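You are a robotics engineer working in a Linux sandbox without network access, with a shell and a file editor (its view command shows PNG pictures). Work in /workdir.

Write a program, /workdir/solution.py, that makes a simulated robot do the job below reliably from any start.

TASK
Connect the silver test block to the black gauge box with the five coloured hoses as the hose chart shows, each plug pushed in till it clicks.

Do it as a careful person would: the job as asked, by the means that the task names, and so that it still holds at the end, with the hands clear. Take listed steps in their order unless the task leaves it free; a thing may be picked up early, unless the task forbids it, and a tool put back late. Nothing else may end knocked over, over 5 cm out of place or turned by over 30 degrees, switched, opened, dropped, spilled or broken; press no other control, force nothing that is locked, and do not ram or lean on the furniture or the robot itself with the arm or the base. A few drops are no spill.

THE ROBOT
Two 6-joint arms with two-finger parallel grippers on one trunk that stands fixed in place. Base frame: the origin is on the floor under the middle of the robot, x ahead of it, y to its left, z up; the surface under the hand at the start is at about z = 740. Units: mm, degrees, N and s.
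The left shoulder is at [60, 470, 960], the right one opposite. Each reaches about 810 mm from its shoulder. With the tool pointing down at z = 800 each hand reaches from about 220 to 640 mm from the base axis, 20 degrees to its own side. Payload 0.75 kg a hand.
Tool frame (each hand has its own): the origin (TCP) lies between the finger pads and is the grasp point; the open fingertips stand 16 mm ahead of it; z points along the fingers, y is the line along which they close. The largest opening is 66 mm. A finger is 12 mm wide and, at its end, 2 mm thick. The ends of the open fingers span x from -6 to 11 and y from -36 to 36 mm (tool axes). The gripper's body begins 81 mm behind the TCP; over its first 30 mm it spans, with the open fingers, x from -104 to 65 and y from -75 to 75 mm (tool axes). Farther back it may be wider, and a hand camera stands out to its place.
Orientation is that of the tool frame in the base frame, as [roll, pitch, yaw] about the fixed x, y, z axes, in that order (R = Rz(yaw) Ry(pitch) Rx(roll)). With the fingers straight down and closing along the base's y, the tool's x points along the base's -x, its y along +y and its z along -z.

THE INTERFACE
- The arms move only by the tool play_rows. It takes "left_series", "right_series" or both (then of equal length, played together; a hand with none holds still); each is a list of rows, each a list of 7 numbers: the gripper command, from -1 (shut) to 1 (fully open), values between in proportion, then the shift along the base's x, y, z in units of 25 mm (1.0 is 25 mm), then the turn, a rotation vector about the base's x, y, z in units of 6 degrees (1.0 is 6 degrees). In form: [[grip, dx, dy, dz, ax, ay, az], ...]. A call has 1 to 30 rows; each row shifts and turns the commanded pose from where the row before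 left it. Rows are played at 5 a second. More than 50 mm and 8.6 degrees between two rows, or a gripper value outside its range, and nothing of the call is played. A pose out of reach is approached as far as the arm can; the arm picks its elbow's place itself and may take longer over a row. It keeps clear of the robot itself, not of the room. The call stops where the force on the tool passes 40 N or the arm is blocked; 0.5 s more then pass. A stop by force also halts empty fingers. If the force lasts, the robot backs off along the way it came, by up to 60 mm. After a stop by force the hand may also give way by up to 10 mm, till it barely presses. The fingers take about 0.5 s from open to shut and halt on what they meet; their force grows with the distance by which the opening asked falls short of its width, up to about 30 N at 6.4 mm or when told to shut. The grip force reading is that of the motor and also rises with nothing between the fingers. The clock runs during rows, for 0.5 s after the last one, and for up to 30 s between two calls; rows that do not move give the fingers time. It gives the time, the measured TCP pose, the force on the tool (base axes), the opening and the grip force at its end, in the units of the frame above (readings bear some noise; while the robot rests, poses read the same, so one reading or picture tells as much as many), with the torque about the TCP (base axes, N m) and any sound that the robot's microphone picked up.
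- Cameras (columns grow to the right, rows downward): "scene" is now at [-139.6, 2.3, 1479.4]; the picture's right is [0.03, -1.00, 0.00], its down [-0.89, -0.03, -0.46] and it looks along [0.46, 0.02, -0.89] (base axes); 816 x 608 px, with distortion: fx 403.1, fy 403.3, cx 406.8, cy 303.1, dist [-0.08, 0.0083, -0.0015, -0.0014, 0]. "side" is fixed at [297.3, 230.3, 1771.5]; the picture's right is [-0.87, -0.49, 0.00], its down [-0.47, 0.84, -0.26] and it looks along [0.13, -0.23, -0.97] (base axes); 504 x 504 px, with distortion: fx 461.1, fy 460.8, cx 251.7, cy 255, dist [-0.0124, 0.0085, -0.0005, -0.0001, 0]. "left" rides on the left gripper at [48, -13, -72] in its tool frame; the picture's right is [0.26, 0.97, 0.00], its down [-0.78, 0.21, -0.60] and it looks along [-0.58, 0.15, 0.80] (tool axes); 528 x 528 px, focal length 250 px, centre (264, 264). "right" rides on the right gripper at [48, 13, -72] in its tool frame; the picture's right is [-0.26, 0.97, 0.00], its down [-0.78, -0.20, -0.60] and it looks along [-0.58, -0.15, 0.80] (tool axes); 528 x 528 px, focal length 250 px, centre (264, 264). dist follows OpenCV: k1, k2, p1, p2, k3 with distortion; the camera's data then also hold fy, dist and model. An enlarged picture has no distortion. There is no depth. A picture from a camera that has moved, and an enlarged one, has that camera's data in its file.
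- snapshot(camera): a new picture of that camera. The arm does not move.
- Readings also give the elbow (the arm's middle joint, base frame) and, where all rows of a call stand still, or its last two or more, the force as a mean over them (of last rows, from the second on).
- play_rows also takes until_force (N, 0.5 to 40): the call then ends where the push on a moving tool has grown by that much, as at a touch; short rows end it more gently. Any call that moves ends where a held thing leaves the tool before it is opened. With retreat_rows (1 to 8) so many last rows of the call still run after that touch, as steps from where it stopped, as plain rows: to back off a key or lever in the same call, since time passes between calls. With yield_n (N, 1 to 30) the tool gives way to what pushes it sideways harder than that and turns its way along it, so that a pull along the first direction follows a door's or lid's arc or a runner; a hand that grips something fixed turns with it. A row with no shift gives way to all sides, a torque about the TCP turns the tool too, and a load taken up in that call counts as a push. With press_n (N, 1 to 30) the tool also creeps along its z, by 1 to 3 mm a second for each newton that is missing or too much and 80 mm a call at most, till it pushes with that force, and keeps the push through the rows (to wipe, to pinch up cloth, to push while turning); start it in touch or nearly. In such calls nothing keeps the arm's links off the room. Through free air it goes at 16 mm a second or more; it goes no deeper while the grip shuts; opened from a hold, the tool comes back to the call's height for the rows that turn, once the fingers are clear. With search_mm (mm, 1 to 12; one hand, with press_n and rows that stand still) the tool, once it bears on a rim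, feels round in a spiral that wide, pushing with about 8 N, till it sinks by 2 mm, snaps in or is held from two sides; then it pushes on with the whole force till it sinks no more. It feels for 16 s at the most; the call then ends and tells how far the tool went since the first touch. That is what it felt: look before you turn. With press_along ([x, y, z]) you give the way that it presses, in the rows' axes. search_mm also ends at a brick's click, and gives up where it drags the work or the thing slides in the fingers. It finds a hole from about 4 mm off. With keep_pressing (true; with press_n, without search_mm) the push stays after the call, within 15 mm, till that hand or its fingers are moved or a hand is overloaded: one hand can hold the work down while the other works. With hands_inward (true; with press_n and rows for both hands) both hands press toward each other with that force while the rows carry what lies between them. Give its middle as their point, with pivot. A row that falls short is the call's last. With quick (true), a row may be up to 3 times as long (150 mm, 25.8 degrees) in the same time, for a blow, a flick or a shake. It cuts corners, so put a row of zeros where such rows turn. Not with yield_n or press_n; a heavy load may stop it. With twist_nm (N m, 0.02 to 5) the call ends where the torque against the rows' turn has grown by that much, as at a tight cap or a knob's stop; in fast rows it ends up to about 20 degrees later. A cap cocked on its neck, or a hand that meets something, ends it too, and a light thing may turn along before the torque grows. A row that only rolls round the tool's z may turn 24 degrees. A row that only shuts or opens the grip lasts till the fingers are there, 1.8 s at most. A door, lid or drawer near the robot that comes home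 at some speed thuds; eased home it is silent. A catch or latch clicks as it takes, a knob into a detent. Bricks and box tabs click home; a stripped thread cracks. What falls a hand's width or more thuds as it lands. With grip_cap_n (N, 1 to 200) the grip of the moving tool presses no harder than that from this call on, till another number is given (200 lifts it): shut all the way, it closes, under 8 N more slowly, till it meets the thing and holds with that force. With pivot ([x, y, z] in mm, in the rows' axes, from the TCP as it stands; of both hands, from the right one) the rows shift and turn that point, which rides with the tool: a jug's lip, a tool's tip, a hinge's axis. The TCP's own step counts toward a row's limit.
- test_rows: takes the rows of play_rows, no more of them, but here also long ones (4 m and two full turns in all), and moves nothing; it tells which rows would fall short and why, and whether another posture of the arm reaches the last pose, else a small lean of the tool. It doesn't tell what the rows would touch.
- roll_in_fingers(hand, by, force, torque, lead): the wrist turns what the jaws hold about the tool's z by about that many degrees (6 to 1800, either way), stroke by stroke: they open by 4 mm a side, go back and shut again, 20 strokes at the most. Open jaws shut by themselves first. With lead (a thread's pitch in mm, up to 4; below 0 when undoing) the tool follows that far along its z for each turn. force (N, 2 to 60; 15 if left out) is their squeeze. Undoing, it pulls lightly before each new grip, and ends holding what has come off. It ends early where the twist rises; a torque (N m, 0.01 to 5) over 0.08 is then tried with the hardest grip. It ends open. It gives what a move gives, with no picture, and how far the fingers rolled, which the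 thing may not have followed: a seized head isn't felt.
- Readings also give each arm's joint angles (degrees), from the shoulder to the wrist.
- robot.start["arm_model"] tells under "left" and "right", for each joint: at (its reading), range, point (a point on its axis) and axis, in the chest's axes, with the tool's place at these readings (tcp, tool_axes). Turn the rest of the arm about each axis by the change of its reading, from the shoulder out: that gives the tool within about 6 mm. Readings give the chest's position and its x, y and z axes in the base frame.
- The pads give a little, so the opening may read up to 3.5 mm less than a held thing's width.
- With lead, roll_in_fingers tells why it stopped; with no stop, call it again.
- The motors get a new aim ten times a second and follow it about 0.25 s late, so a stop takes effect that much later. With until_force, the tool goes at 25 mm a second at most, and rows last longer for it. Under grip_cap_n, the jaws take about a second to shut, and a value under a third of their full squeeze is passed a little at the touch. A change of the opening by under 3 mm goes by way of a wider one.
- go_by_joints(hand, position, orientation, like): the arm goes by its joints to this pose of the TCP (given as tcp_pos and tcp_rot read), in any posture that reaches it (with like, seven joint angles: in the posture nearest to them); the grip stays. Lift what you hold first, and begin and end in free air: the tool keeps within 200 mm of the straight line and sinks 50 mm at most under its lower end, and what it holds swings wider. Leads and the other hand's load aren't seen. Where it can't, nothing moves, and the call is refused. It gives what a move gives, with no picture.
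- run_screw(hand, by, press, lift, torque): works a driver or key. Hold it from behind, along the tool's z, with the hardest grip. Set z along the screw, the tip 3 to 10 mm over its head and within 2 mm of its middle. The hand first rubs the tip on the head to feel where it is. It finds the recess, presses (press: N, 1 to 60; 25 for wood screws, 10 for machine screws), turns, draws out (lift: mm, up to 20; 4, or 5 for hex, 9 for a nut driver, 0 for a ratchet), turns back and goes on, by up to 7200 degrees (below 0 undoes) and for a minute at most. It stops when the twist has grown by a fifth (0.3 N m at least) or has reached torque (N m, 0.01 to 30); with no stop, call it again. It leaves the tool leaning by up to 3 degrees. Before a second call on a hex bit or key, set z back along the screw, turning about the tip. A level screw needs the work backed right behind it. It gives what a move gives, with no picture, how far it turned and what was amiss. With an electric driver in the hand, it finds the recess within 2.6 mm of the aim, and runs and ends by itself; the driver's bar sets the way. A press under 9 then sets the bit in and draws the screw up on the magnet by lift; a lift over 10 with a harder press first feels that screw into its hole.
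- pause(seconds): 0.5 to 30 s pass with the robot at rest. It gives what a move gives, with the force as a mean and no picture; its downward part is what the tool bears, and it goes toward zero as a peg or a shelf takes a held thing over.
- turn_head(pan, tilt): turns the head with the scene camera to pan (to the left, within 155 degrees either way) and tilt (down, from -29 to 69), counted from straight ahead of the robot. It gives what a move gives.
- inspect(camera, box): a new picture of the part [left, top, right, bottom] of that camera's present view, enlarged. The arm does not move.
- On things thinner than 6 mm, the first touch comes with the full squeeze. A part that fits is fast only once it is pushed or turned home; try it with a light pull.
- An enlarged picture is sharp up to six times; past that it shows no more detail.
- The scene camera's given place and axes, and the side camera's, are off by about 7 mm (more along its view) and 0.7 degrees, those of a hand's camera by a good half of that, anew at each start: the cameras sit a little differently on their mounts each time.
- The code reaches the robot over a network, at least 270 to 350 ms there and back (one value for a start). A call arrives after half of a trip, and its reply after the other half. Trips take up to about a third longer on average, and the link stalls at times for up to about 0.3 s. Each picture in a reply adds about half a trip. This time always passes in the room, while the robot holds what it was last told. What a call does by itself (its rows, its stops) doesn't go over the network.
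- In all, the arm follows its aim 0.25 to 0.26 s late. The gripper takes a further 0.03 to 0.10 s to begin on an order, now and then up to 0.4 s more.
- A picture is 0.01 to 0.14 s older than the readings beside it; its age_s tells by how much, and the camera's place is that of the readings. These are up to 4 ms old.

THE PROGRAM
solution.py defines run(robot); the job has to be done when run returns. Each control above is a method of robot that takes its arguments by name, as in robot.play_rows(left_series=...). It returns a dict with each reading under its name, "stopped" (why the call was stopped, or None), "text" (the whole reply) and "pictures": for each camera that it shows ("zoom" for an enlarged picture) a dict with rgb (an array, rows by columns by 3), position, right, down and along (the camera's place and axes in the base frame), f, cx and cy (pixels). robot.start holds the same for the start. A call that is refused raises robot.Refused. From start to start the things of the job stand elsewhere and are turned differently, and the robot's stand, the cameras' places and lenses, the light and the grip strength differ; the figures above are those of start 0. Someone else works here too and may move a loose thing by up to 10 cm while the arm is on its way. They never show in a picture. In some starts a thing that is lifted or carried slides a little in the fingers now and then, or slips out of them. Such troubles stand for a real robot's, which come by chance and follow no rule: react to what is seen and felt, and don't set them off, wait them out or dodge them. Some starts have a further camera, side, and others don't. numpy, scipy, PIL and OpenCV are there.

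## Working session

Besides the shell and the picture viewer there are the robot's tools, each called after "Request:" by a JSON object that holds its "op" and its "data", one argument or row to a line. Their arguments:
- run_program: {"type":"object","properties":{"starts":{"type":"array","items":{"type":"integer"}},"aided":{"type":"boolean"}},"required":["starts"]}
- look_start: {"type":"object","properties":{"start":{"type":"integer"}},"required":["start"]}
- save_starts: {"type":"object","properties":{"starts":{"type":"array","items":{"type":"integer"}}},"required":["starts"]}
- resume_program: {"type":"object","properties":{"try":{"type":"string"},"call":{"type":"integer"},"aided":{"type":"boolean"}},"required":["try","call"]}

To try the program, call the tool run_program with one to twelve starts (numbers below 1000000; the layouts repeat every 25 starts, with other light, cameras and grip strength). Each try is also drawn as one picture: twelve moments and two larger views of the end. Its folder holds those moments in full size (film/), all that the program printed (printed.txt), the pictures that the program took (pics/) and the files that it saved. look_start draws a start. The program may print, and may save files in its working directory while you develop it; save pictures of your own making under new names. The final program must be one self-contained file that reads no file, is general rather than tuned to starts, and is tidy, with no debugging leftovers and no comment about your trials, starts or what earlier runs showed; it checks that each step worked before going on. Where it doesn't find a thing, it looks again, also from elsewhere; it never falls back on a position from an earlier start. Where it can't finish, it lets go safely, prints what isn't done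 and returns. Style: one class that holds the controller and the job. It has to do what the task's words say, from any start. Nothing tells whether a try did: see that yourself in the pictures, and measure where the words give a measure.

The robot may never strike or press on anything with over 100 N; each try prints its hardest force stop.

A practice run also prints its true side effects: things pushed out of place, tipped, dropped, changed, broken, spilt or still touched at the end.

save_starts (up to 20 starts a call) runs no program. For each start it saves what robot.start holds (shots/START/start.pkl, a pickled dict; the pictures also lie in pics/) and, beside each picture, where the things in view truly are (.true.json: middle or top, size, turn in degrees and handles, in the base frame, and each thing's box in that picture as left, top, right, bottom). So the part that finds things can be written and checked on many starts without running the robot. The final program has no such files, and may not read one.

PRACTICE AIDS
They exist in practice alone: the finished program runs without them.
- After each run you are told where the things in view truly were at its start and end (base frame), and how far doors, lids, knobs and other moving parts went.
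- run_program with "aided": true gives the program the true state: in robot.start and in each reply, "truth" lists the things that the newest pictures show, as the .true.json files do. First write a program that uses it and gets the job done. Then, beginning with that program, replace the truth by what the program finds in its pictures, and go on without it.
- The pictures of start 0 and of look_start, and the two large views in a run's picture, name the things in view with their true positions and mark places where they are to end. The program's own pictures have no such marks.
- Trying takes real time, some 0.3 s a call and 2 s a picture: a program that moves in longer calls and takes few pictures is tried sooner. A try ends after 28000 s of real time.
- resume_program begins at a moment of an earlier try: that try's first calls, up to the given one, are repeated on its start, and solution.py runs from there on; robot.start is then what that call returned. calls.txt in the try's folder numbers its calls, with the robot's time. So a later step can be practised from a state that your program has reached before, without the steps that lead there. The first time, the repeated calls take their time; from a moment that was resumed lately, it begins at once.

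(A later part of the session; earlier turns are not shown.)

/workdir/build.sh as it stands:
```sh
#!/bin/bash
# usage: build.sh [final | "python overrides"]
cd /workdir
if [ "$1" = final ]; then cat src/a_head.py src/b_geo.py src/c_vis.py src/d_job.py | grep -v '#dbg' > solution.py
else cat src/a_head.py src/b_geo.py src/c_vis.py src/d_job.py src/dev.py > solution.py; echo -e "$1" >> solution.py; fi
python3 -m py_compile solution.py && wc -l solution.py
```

```bash
cd /workdir && sed -n 481,800p src/d_job.py
```

```text
    def approach(self, colour, plugs):
        """Brings the fingers just above the plugs, and gets other hoses out of their way; returns who failed."""
        goals = {hand: self.plug_grasp(hand, plug, plug.entry) for hand, plug in plugs.items()}
        if not all(goals.values()):
            return [hand for hand in plugs if not goals[hand]]
        self.move({hand: (goal.pos - 22 * goal.axes[:, 2], goal.axes) for hand, goal in goals.items()}, step=12)
        for hand, goal in goals.items():
            correction = self.look_again(hand, colour, plugs[hand])
            if plugs[hand].seen.quality < 0.42:
                return [hand]
            if plugs[hand].crowded:
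                # The fingers go down close to the plug and then spread, or they would trap the other hose.
                self.opening[hand] = WEDGE_OPENING
                for height in (15, 7, 0):
                    self.glide(hand, goal.pos + correction - height * goal.axes[:, 2])
                self.grip([hand], goal.opening + 10)
        return []

    def close_in(self, colour, plugs):
        """Brings the open fingers round the plugs' hexagons; returns the hands that failed."""
        hands, off = list(plugs), {}
        lead = {hand: np.zeros(3) for hand in hands}        # against another hose that holds a finger back
        for allowance in (0, 3, 5):
            goals = {hand: self.plug_grasp(hand, plugs[hand]) for hand in hands}
            if not all(goals.values()):
                return [hand for hand in hands if not goals[hand]]
            for hand, goal in goals.items():
                goal.pos += CROWDED_RISE * plugs[hand].crowded * UP
                self.opening[hand] = goal.opening
            self.move({hand: (goal.pos + lead[hand], goal.axes) for hand, goal in goals.items()}, step=6)
            for hand, goal in goals.items():
                correction = self.look_again(hand, colour, plugs[hand])
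                pos, axes = self.pose[hand]
                blocked = pos[2] - goal.pos[2]
                if plugs[hand].seen.quality < 0.42 or blocked > 8:
                    return [hand]
                lead[hand] += plugs[hand].crowded * np.clip(goal.pos - pos, -8, 8) * [1, 1, 0]
                off[hand] = abs((goal.pos + correction + UP * np.clip(blocked, 0, allowance) - pos) @ axes)
            hands = [hand for hand in hands if np.any(off[hand] > [3, 3, 2.5])]
            if not hands:
                break
        return [hand for hand in hands if np.any(off[hand] > [8, 6, 5])]

    def check_hold(self, hand, colour, view=None):
        """Measures where the plug sits in the fingers, and tells whether it can be plugged in so."""
        gap, last = self.reply[f"{hand}_finger_gap"], self.held[hand]
        last.firm = False
        if not 12 < gap < 17.5:
            note("EMPTY", hand, gap)  #dbg
            return False
        view = view or self.look(hand, IN_HAND + lattice([-26, 26], [-12, 12], [-8, 10]))
        plug = fit_plug(view, colour, last.pos, last.axes)
        if plug.quality < max(0.6, last.quality - 0.05):
            sought = seek_plug(view, colour, IN_HAND + [0, 0, 2], tool_axes(0, PITCH).T, 9, [0], range(-44, 21, 4))
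            plug = max(plug, sought, key=lambda found: found.quality)
        note("held", hand, plug.pos, "pitch", self.pitch_in_hand(plug), "yaw", np.degrees(plug.axes[1, 0]), "q", plug.quality, "gap", gap); shot(view, plug)  #dbg
        if plug.quality > 0.45:
            plug.firm = 14 < self.pitch_in_hand(plug) < 42 and plug.pos[2] < FINGER_TIP + 1.5
            self.held[hand] = plug
        if not self.held[hand].firm: note("BADHOLD", hand)  #dbg
        return self.held[hand].firm

    @staticmethod
    def pitch_in_hand(plug):
        return np.degrees(np.arcsin(plug.axes[2, 0]))

    def spot_plugs(self, colour, plugs):
        """Takes the hands above the plugs, turned like them; returns the hands that do not see theirs."""
        askew = list(plugs)
        for _ in range(2):
            self.hover({hand: (plugs[hand].pos, plugs[hand].yaw, plugs[hand].pitch) for hand in askew})
            unseen = [hand for hand in askew if not self.spot_plug(hand, colour, plugs[hand])]
            if unseen:
                return unseen
            askew = [hand for hand in askew if plugs[hand].seen.axes[:, 0] @ heading(plugs[hand].yaw)[:, 0] < 0.8]
            if not askew:
                break
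            for hand in askew:
                plugs[hand].yaw = yaw_of(plugs[hand].seen.axes[:, 0])
        return askew

    def lift(self, colour, plugs, height):
        """Grips and lifts the plugs, or puts them down again and returns the hands whose hold is poor."""
        self.relax(plugs)
        self.grip(plugs, 0)
        low, high, leaning = {}, {}, {}
        for hand, plug in plugs.items():
            # A leaning hand first draws its plug to where it could be gripped upright.
            (pos, axes), way = self.pose[hand], plug.seen.axes[:, 0]
            side = np.cross(UP, way)
            leaning[hand] = axes[:, 2] @ side
            low[hand] = pos - 115 * leaning[hand] * side - 5 * way + 5 * UP, axes
            high[hand] = low[hand][0] + (height - 5) * (UP - way / 4), axes
            self.held[hand] = SimpleNamespace(pos=IN_HAND, axes=tool_axes(0, plug.pitch).T, quality=1)
        self.move(low, high, step=12)
        failed = [hand for hand in plugs if not self.check_hold(hand, colour)
                  or (abs(leaning[hand]) > 0.1 and self.held[hand].pos[2] > FINGER_TIP - 0.7)]
        holding = {hand: pose for hand, pose in low.items() if self.reply[f"{hand}_finger_gap"] > 3}
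        if failed and holding:
            self.move(holding, step=15)
        return failed

    def pick(self, colour, plugs, height=45.0):
        """Takes up all these plugs, one with each hand, or none; False if none."""
        for hand, plug in plugs.items():
            plug.pitch = self.posture(hand, colour)[0]
        failed = (self.spot_plugs(colour, plugs) or self.approach(colour, plugs) or self.close_in(colour, plugs)
                  or self.lift(colour, plugs, height))
        if failed:
            note("MISSED", failed)  #dbg
            self.misses.update((colour, hand) for hand in failed)
            self.let_go(list(plugs))
        return not failed

    def let_go(self, hands, back=0.0):
        """Opens the fingers and draws them off, also back from the pin's side."""
        self.grip(hands, GRASP_OPENING)
        for hand in hands:
            self.held.pop(hand, None)
        self.move({hand: (self.pose[hand][0] + self.pose[hand][1] @ [back, 0, -55], self.pose[hand][1])
                   for hand in hands}, step=15)

    # ------------------------------------------------------------ making room

    def room_for_plug(self, hands, colour, spots, yaws):
        """Scores spots by how far a plug would lie from other hoses and from danger, within reach of these hands."""
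        bench = self.bench
        own, usable = ndimage.binary_dilation(bench.maps[colour] > 0.4, disc(4)), bench.safe & bench.roomy
        room = (np.minimum(ndimage.distance_transform_edt(usable & (bench.bare | own)), 40)
                + 4 * np.minimum(ndimage.distance_transform_edt(usable), 25))
        axes = tool_axes(yaws, PITCH)
        ways = unit(axes[..., 2] * [1, 1, 0])
        score = np.min([room[cell_of(spots + k * ways)] for k in (-20, 0, 20, 35)], 0)
        for hand in hands:
            score -= 0.5 * np.maximum(0, wrist_span(self.arms[hand], spots, axes) - (LONGEST_SPAN - 45))
        return score

    def clear_spot(self, hand, colour, stub=0.0, far_end=None, across=False):
        """Place and yaw at which a hand lets go so that the plug, stub from its fingers, lies free on its side."""
        other, now = OTHER[hand], self.pose[hand][0] - self.offset[hand]
        taker = other if across else hand
        x, y, outward = lattice(range(280, 521, 10), range(-20, 360, 10), range(80, -101, -30)).T
        spots, yaws = np.c_[x, SIDE[taker] * y, np.full(len(x), LYING_Z)], SIDE[taker] * outward
        places = spots - stub * heading(yaws)[..., 0]
        score = self.room_for_plug((hand, taker), colour, spots, yaws) + np.minimum(0.1 * outward, 0.4 * outward)
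        score -= 0.05 * distance(spots, [340, 200 * SIDE[taker]]) + np.maximum(0, 270 - places[:, 0])
        if other in self.held or (colour, other) in self.latched:
            anchor = self.pose[other][0] if other in self.held else self.socket(other, colour)
            score -= 3 * np.maximum(0, distance(places, anchor) + stub - (HOSE_LENGTH - 60))
        elif far_end is not None:
            # The stiff hose sweeps the bench as it turns, and pushes its other plug on, which must stay on the bench.
            beyond = far_end + np.outer(range(200), unit(far_end - now[:2]))
            leeway = np.cumprod(ndimage.binary_erosion(self.bench.safe, disc(12))[cell_of(beyond)]).sum()
            score -= 2 * np.maximum(0, distance(now, far_end) - max(10, leeway - 20) - distance(places, far_end))
            turns = (yaws - yaw_of(-self.pose[hand][1][:, 0]) + 180) % 360 - 180
            score -= 0.6 * np.maximum(0, abs(turns) - 30) + 0.1 * abs(distance(places, now) - 70)
        return places[score.argmax()], yaws[score.argmax()]

    def lay_down(self, hand, place, yaw):
        """Puts down the plug or hose that the hand holds, at a surveyed place."""
        if self.reply[f"{hand}_finger_gap"] > 1.5:
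            pitch = np.clip(self.pitch_in_hand(self.held[hand]), -10, 30) if hand in self.held else HOSE_PITCH
            note("LAY", hand, place, yaw)  #dbg
            start, spot, axes = self.pose[hand][0], place + self.offset[hand] * [1, 1, 0], tool_axes(yaw, pitch)
            height = np.clip(0.5 * distance(spot, start), 45, 90)
            lifted = start + 0.3 * height * unit((spot - start) * [1, 1, 0]) + UP * max(0, spot[2] + height - start[2])
            if self.move({hand: (lifted, self.pose[hand][1])}, {hand: (spot + height * UP, axes)}, step=20):
                self.move({hand: (spot + 14 * UP, axes)}, step=15)
            else:
                self.move({hand: (np.r_[self.pose[hand][0][:2], CARRY_Z], self.pose[hand][1])}, step=15)
        self.let_go([hand])

    def twisted_ends(self, hoses):
        """For loose hoses that are wound round each other: the ends on top, each with the spot that unwinds it."""
        loose = [colour for colour in hoses if len(self.open_ends(colour)) == 2]
        for colour, other in permutations(loose, 2):
            upper, lower = hoses[colour], hoses[other]
            if other not in upper.under or colour not in lower.under:
                continue
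            for hand, plug in upper.plugs.items():
                pivot, last = (places[np.argmax(SIDE[hand] * places[:, 1])]
                               for places in (upper.under[other], lower.under[colour]))
                between = upper.course[(upper.course[:, 1] - pivot[1]) * (upper.course[:, 1] - last[1]) < 0]
                if SIDE[hand] * (last - pivot)[1] < 20 or not self.graspable(hand, plug, self.latched):
                    continue
                stub, yaws = distance(plug.pos, pivot), yaw_of(plug.pos[:2] - pivot) + np.arange(-60, 61, 2)
                spots = np.r_[pivot, LYING_Z] + 0.97 * stub * heading(yaws)[..., 0]
                beside, ahead = (places - lower.course[cdist(places, lower.course).argmin(1)]
                                 for places in (between, spots[:, :2]))
                score = (self.room_for_plug([hand], colour, spots, yaws) - 0.2 * distance(spots, plug.pos)
                         - 4 * np.maximum(0, 32 - ahead @ unit(beside.mean(0))) - np.maximum(0, 250 - spots[:, 0]))
                best = score.argmax()
                note("twist", colour, other, hand, pivot, last, beside.mean(0), stub, spots[best], yaws[best], score[best])  #dbg
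                if score[best] > 50:
                    yield SimpleNamespace(colour=colour, hand=hand, plug=plug, spot=spots[best], yaw=yaws[best],
                                          score=score[best] - 0.1 * stub)

    def untwist(self, hoses):
        """Takes half a turn out of two hoses, since one would drag the other along; False if none need it."""
        end = max(self.twisted_ends(hoses), key=lambda end: end.score, default=None)
        if end and self.pick(end.colour, {end.hand: end.plug}, height=30):
            note("UNTWIST", end.colour, end.hand)  #dbg
            self.lay_down(end.hand, end.spot, end.yaw)
        return bool(end)

    def room_on_hose(self, maps, colour):
        """How far each cell of this hose is from the other colours; zero off the hose."""
        others = np.max([maps[other] for other in COLOURS if other != colour], 0) > 0.5
        others = cv2.morphologyEx(others.astype(np.uint8), cv2.MORPH_OPEN, disc(1)) > 0
        return np.minimum(ndimage.distance_transform_edt(~others), 22) * (thin_parts(maps[colour]) > 0.5)

    def spot_hose(self, hand, colour, guess, direction):
        """Place and direction of a free part of the hose near guess, from a hand above it; or None."""
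        _, corner, tones = self.look_down(hand, guess, 45)
        room = self.room_on_hose({other: likeness(tones, other) for other in COLOURS}, colour)
        cells = np.argwhere(room > 0)
        if len(cells) < 50:
            return None
        best = cells[np.argmax(room[tuple(cells.T)] - 0.4 * distance(cells + corner, guess))]
        near = cells[distance(cells, best) < 12]
        along = np.r_[np.linalg.svd(near - near.mean(0), full_matrices=False)[2][0], 0]
        note("take", hand, near.mean(0) + corner - guess[:2], yaw_of(along), room[tuple(best)])  #dbg
        return np.r_[near.mean(0) + corner, guess[2]], along * np.sign(along @ direction)

    def take_hose(self, hand, colour, place, direction):
        """Grips the hose near this surveyed place; False if the fingers did not get it alone."""
        self.hover({hand: (place, yaw_of(direction), HOSE_PITCH)})
        seen = place + self.offset[hand], direction
        for height in (30, 7):
            seen = self.spot_hose(hand, colour, *seen)
            goal = seen and self.grasp_pose(hand, place, *seen, HOSE_PITCH)
            if not goal:
                return False
            self.opening[hand] = NARROW_OPENING
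            self.move({hand: (goal.pos + height * UP, goal.axes)}, step=12)
        for opening in (12, 0):
            self.touch(hand, -UP, 25)
            self.relax([hand])
            self.grip([hand], opening)
        note("took", self.reply[f"{hand}_finger_gap"], self.reply[f"{hand}_ft_force"], self.pose[hand][0] - goal.pos)  #dbg
        return 2 < self.reply[f"{hand}_finger_gap"] < 9

    def fetch(self, hand, colour, course):
        """Draws a plug that cannot be gripped into the open by its hose; False if no part of it is free."""
        course = course if hand == "left" else course[::-1]
        unseen = max(0, HOSE_LENGTH + 25 * len(self.open_ends(colour)) - length_of(course))
        room = self.room_on_hose(self.bench.maps, colour)[cell_of(course)]
        stubs = np.r_[0, np.cumsum(distance(course[1:], course[:-1]))] + unseen
        usable = [i for i in range(5, len(course) - 5, 4) if stubs[i] > 45 and room[i] > 8 and course[i][0] > 205]
        wanted = 45 + 35 * (self.fumbles[colour, hand] % 4)
        for i in sorted(usable, key=lambda i: abs(stubs[i] - wanted) - 8 * room[i] + 5 * max(0, 245 - course[i][0]))[:16]:
            place, direction = np.r_[course[i], HOSE_Z], np.r_[unit(course[i - 5] - course[i + 5]), 0]
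            if self.grasp_pose(hand, place, place + self.offset[hand], direction, HOSE_PITCH):
                note("FETCH", hand, colour, course[i], stubs[i], room[i])  #dbg
                if self.take_hose(hand, colour, place, direction):
                    self.lay_down(hand, *self.clear_spot(hand, colour, min(stubs[i], 300), course[-1]))
                    self.misses[colour, hand] = 0
                else:
                    note("FUMBLED")  #dbg
                    self.let_go([hand])
                    self.fumbles[colour, hand] += 1
                return True
        return False

    def take_dial(self, hand, dial, edge, tipping):
        """Grips a dial from before and behind, to tip it round an edge; False if the fingers missed it."""
        arm, yaw = self.arms[hand], yaw_of(self.boxes["right"].axes[:, 0])
        leans = sorted(lattice(range(5, 46, 5), range(15, 41, 5)), key=np.linalg.norm)
        for twist, pitch in leans:
            axes = tool_axes(yaw - SIDE[hand] * (90 - twist), pitch)
            if all(wrist_span(arm, edge + rot @ (dial - edge), rot @ axes) < LONGEST_SPAN - 12
                   for rot in (np.eye(3), tipping)):
                break
        note("dial grip", twist, pitch)  #dbg
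        corner = axes @ [7.0, 0, FINGER_TIP]
        self.opening[hand] = FULL_OPENING
        self.move({hand: (dial - corner - 80 * axes[:, 2] + 50 * UP, axes)})
        for back, height in ((30, 20), (8, 10)):
            self.move({hand: (dial - corner - back * axes[:, 2] + height * UP, axes)}, step=12)
            view = self.look_down(hand, dial, 45)[0]
            pos, now = self.pose[hand]
            found = find_dial(view, (dial - pos) @ now, now.T)
            if found is None:
                return False
            note("   moved", pos + now @ found - dial)  #dbg
            dial = pos + now @ found
        self.opening[hand] = 60
        self.move(*({hand: (dial - corner + height * UP, axes)} for height in (5, -15)), step=6)
        note("down", self.pose[hand][0] + corner - dial, self.reply[hand + "_ft_force"])  #dbg
        self.relax([hand])
        self.grip([hand], 0)
        return 44 < self.reply[f"{hand}_finger_gap"] < 50

    def draw_out(self, colour, hose):
        """Draws the hose out by its left plug while the right hand tips the gauge box off it."""
        box, free = self.boxes["right"], False
        if "left" not in hose.plugs or not self.pick(colour, {"left": hose.plugs["left"]}, height=15):
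            return
        dial, lever, axis, angle, pull = DIAL, DIAL[0], -box.axes[:, 1], 28, ([-20, 200, 60], [-60, 380, 150])
        if hose.pinned.get("left", 0) < 8:
            # The hose runs under the front edge, so the box goes backward, by a dial clear of the chart.
            dial, lever, axis = DIAL - [0, SOCKET_PITCH["right"], 0], DIAL[0] - BOX_SIZE["right"][0], -axis
            angle, pull = 15, ([-160, -45, 50], [-180, 190, 70])
        dial, to_edge = box.pos + self.offset["right"] + box.axes @ dial, -box.axes @ [lever, 0, SOCKET_Z + DIAL[2] - BENCH]
        if self.take_dial("right", dial, dial + to_edge, turn(axis * np.radians(angle))):
            (pos, upright), radius = self.pose["right"], 10 * UP - to_edge
            arc = SimpleNamespace(pivot=pos - radius, radius=radius, axis=axis, upright=upright, force=3.0)
            if self.swing("right", arc, angle):
                pos, axes = self.pose["left"]
                free = self.move(*({"left": (pos + shift, axes)} for shift in pull), step=15)
            if self.reply["right_finger_gap"] > 40:
                self.swing("right", arc, 0)
        self.relax(["right"])
        self.grip(["right"], 60)
        self.park(["right"])
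        across = free and self.pose["left"][0][1] > 450
        if across:
            self.move({"left": (np.array([340, 600, BENCH + 300]), tool_axes(45, PITCH))},
                      {"left": (np.array([300, 250, BENCH + 230]), tool_axes(0, PITCH))})
        if free:
```

```bash
cd /workdir && sed -n 801,1040p src/d_job.py
```

```text
            self.lay_down("left", *self.clear_spot("left", colour, across=across))
        else:
            self.let_go(["left"])

    # ------------------------------------------------------------ plugging in

    def facing(self, hand, socket, true_axes, gap, aside=0.0):
        """The pose, as read, that holds the pin gap before the socket and aside of the line of sight."""
        plug, inward = self.held[hand], self.boxes[hand].axes[:, 0]
        true_axes = turn_onto(true_axes @ plug.axes[:, 0], inward) @ true_axes
        tip = plug.pos + PIN_TIP * plug.axes[:, 0] + [0, aside, 0]
        return socket - gap * inward - true_axes @ tip, true_axes @ self.skew[hand].T

    def sight_line(self, hand):
        """How far aside of the pin a socket has to be for the camera to see it between the fingers."""
        eye = self.camera[hand].pos[1]
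        return np.sign(eye) * np.clip(21 - 2.1 * abs(eye), -18, 0)

    def carry(self, colour, hose):
        """Takes the held plugs before their sockets; False if the hose caught on something."""
        ready = {}
        for hand in self.held:
            axes = tool_axes(yaw_of(self.boxes[hand].axes[:, 0]), *self.posture(hand, colour))
            pos, axes = self.facing(hand, self.socket(hand, colour) + self.offset[hand], axes, 60, self.sight_line(hand))
            ready[hand] = np.r_[pos[:2], CARRY_Z], axes
        now = {hand: self.pose[hand] for hand in ready}
        if len(ready) == 2 and not any(self.open_ends(other) for other in hose.under):
            # High and near the robot, other loops slide off it; laid down going forward, it pushes none away.
            stages = [{hand: (np.r_[max(pos[0] - 30, 260), pos[1], BENCH + 140], axes) for hand, (pos, axes) in now.items()},
                      {hand: (np.r_[np.clip(pos[0], 260, 300), pos[1], BENCH + 280], axes) for hand, (pos, axes) in now.items()},
                      {hand: (np.r_[max(pos[0] - 150, 270), pos[1], BENCH + 230], axes) for hand, (pos, axes) in ready.items()}]
        else:
            stages = [{hand: (np.r_[(pos[:2] * 3 + ready[hand][0][:2]) / 4, BENCH + 130], axes)
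                       for hand, (pos, axes) in now.items()},
                      {hand: (pos + [-40, 0, 55], axes) for hand, (pos, axes) in ready.items()}]
        if self.move(*stages, ready, step=25):
            return True
        lost = [hand for hand in ready if self.reply[f"{hand}_finger_gap"] < 3]
        if lost:
            self.let_go(lost)
        return bool(lost) and (not self.held or self.carry(colour, hose))

    def find_socket(self, hand, colour, guess, spread, reach):
        """Measures plug and socket in one picture, and from the socket the tool's true axes."""
        pos, axes = self.pose[hand]
        box, plug = self.boxes[hand], self.held[hand]
        near = (guess - pos) @ axes @ self.skew[hand]
        view = self.look(hand, np.vstack([plug.pos + lattice([-16, 22], [-9, 9], [-9, 9]),
                                          near + (11 + reach / 2) * lattice([0], [-1, 1], [-1, 1])]))
        if not self.check_hold(hand, colour, view):
            return None
        plug = self.held[hand]
        self.hide_fingers(view, hand)
        for length, radius in ((13.0, 8.7), (PIN_TIP, 3.2)):
            rims = [heading(0, range(0, 360, 30)) @ [x, 0, radius] for x in (0, length)]
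            hide(view, np.vstack(rims) @ plug.axes.T + plug.pos)
        pos, axes = self.pose[hand]
        true_axes = axes @ self.skew[hand]
        found = fit(view, socket_outline, likeness(view.tones, "brass"), (guess - pos) @ true_axes,
                    true_axes.T @ box.axes, [spread] * 3 + [min(spread / 2, 4)] * 3, reach)
        note("socket", hand, "q", found.quality, "shown", found.shown, "sd", found.sd[:3], np.degrees(found.sd[3:]), "rel", plug.axes.T @ (found.pos - plug.pos)); shot(view, found)  #dbg
        if found.quality < 0.3 or found.shown < 0.25:
            return None
        true_axes = box.axes @ found.axes.T
        self.skew[hand] = axes.T @ true_axes
        note("   at", pos + true_axes @ found.pos, pos + true_axes @ found.pos - guess, "skew", np.degrees(turn_between(np.eye(3), self.skew[hand])))  #dbg
        return pos + true_axes @ found.pos

    def true_axes(self, hand):
        return self.pose[hand][1] @ self.skew[hand]

    def mouth(self, hand, socket):
        """Where the tool is when the pin is at the mouth of the socket."""
        plug = self.held[hand]
        return socket - self.true_axes(hand) @ (plug.pos + PIN_TIP * plug.axes[:, 0])

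    def line_up(self, hand, colour, farther):
        """Brings the pin just before its socket, taken to be farther off than it looks; returns its place."""
        guess, inward = self.socket(hand, colour) + self.offset[hand], self.boxes[hand].axes[:, 0]
        socket = None
        for aside in (0, 10, -10):
            self.move(*({hand: self.facing(hand, guess, self.true_axes(hand), gap, self.sight_line(hand) + aside)}
                        for gap in (52, 38)), step=10)
            socket = self.find_socket(hand, colour, guess, 10, 16)
            if socket is not None or not self.held[hand].firm:
                break
        if socket is None:
            return None
        self.offset[hand] = self.offset[hand] + socket - guess
        self.move({hand: self.facing(hand, socket, self.true_axes(hand), 22, 0.6 * self.sight_line(hand))}, step=4)
        socket = self.find_socket(hand, colour, socket, 3, 4)
        if socket is None:
            return None
        self.move({hand: self.facing(hand, socket, self.true_axes(hand), 14)}, step=4)
        self.glide(hand, self.mouth(hand, socket) - 10 * inward)
        closer = self.find_socket(hand, colour, socket, 1.2, 0)
        if not self.held[hand].firm:
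            return None
        socket = socket if closer is None else closer
        sight = socket - self.pose[hand][0] - self.true_axes(hand) @ self.camera[hand].pos
        socket = socket + farther * sight / (sight @ inward)
        for gap in (7, 4.5, 2.5, 1):
            self.glide(hand, self.mouth(hand, socket) - gap * inward)
        note("lined", self.boxes[hand].axes.T @ self.true_axes(hand) @ self.held[hand].axes[:, 0] * 57.3, "q", np.degrees(self.joints[hand]))  #dbg
        return socket

    def astray(self, hand, socket):
        """Depth of the pin, and how far it is to the left of and above the socket's axis."""
        return (self.pose[hand][0] - self.mouth(hand, socket)) @ self.boxes[hand].axes

    def slide_in(self, hand, socket):
        """Slides the pin in as far as the catch with a few newtons; returns the depth at which it first stuck."""
        inward, clicks = self.boxes[hand].axes[:, 0], self.clicks
        force, short, stuck = 0.0, 0.0, SEAT
        for _ in range(14):
            depth = self.astray(hand, socket)[0]
            change = self.joint_step(hand, (2 - 0.9 * short) * inward)
            force += 0.8 * short
            aim = self.aim[hand] + change if short else self.step_aim(hand, change)[0]
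            if not self.pull_joints({hand: aim + self.load(hand, 0.8 * short * inward)}):
                break
            short = np.clip(2 + depth - self.astray(hand, socket)[0], 0.01, 2)
            stuck = min(stuck, depth) if short > 1.5 else stuck
            note("  slide F %.1f" % force, self.astray(hand, socket), "lead", np.degrees(self.aim[hand] - self.joints[hand]), self.reply[hand + "_ft_force"], self.reply.get("heard") or "")  #dbg
            if self.clicks > clicks or force > 6 or self.astray(hand, socket)[0] > SEAT + 2 - 1.75 * short:
                break
        return stuck

    def press_home(self, hand, socket):
        """Raises the push step by step till the catch clicks."""
        inward, clicks, start = self.boxes[hand].axes[:, 0], self.clicks, self.astray(hand, socket)[0]
        for _ in range(8):
            change = self.joint_step(hand, 0.4 * inward) + self.load(hand, 2 * inward)
            moving = self.pull_joints({hand: self.aim[hand] + change})
            note("  press", self.astray(hand, socket), "lead", np.degrees(self.aim[hand] - self.joints[hand]), self.reply[hand + "_ft_force"], self.reply.get("heard") or "")  #dbg
            if self.clicks > clicks or not moving or self.astray(hand, socket)[0] > start + 6:
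                break

    def plug_in(self, hand, colour):
        """Latches the held plug in its socket and lets go of it; False if that did not work."""
        farther = 0.0
        for _ in range(3):
            clicks = self.clicks
            socket = self.line_up(hand, colour, farther)
            if socket is not None:
                stuck = self.slide_in(hand, socket)
                seated = self.astray(hand, socket)[0] > SEAT - 3
                if not seated:
                    farther += np.clip(stuck, -4, 2)
                elif self.clicks == clicks:
                    self.press_home(hand, socket)
                self.relax([hand])
                note("RESULT", colour, hand, "lean", self.posture(hand, colour), "stuck", stuck, "seated", seated, "click", self.clicks > clicks, self.astray(hand, socket))  #dbg
                if self.clicks > clicks:
                    self.latched.add((colour, hand))
                    self.let_go([hand], back=8)
                    return True
            else: note("NOSOCKET", hand)  #dbg
            self.move({hand: (self.pose[hand][0] - 25 * self.boxes[hand].axes[:, 0], self.pose[hand][1])}, step=6)
            if not self.held[hand].firm:
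                break
        return False

    # ------------------------------------------------------------ the whole job

    def graspable(self, hand, plug, latched):
        return any(self.grasps(hand, plug.pos, heading(plug.yaw)[:, 0], PITCH, latched))

    def next_hose(self, hoses):
        """The first hose of the order in which the hoses get least in each other's way."""
        outwards = -np.array([self.boxes[hand].axes[:2, 0] for hand in HANDS])
        costs = {}
        for first, hose in hoses.items():
            sockets = np.array([self.socket(hand, first)[:2] for hand in HANDS])
            loop = np.vstack([sockets + 15 * outwards, hose_loop(sockets + 38 * outwards, outwards)])
            doubt = 10 + 0.07 * cdist(loop, sockets).min(1)
            for later, other in hoses.items():
                gaps = [np.maximum(distance(loop, plug.pos) - 16, 0) for plug in other.plugs.values()]
                blocked = sum(self.graspable(hand, plug, self.latched) and not self.graspable(
                    hand, plug, self.latched | {(first, end) for end in HANDS}) for hand, plug in other.plugs.items())
                costs[first, later] = (
                    sum(10 * np.exp(-0.5 * (gap / doubt) ** 2).max() for gap in gaps) + 20 * blocked
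                    + sum(5 * (later in plug.near) for plug in hose.plugs.values()) + 9 * (later in hose.under)
                    + 3 * self.setbacks[first] + 0.003 * (other.course[:, 0].mean() - hose.course[:, 0].mean()))
        order = min(permutations(hoses), key=lambda order: sum(
            costs[first, later] for i, first in enumerate(order) for later in order[i + 1:]))
        note("order", order, [round(costs[a, b], 1) for i, a in enumerate(order) for b in order[i + 1:]])  #dbg
        return order[0]

    def serve(self, colour, hose):
        """Connects a hose, or first frees it or brings an end of it to where its plug can be gripped."""
        note("==== connect", colour)  #dbg
        if hose.pinned:
            self.draw_out(colour, hose)
            return
        for hand in self.open_ends(colour):
            plug = hose.plugs.get(hand)
            free = plug and self.grasp_pose(hand, plug.pos, plug.pos + self.offset[hand], heading(plug.yaw)[:, 0], PITCH)
            if (not free or self.misses[colour, hand] > 1) and self.fetch(hand, colour, hose.course):
                return
        if hose.plugs and self.pick(colour, hose.plugs) and self.carry(colour, hose):
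            for hand in list(self.held):
                self.plug_in(hand, colour)
        for hand in list(self.held):
            self.lay_down(hand, *self.clear_spot(hand, colour))

    def run(self):
        self.calibrate()
        untwistings = 0
        for rounds_left in range(ROUNDS, -1, -1):
            self.park()
            if not self.survey():
                print("The test block or the gauge box is not to be found.")
                break
            if rounds_left == ROUNDS:
                self.sight_sockets()
            hoses = self.find_hoses() if rounds_left else {}
            if not hoses:
                break
            pinned = [colour for colour in hoses if hoses[colour].pinned]
            if not pinned and untwistings < UNTWISTINGS and self.untwist(hoses):
                untwistings += 1
                continue
            colour = pinned[0] if pinned else self.next_hose(hoses)
            before = len(self.latched)
            self.serve(colour, hoses[colour])
            self.setbacks[colour] += 0.5 * (len(self.latched) == before)
        missing = [f"{colour} hose at the {BOX_NAME[hand]}" for colour in COLOURS for hand in self.open_ends(colour)]
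        print("Not connected: " + ", ".join(missing) if missing else "All five hoses are connected.")


def run(robot):
    HoseJob(robot).run()
```

```bash
cd /workdir && ./build.sh "ROUNDS=16" && diff -rq src tmp/src_v10
```

```text
1709 solution.py
```

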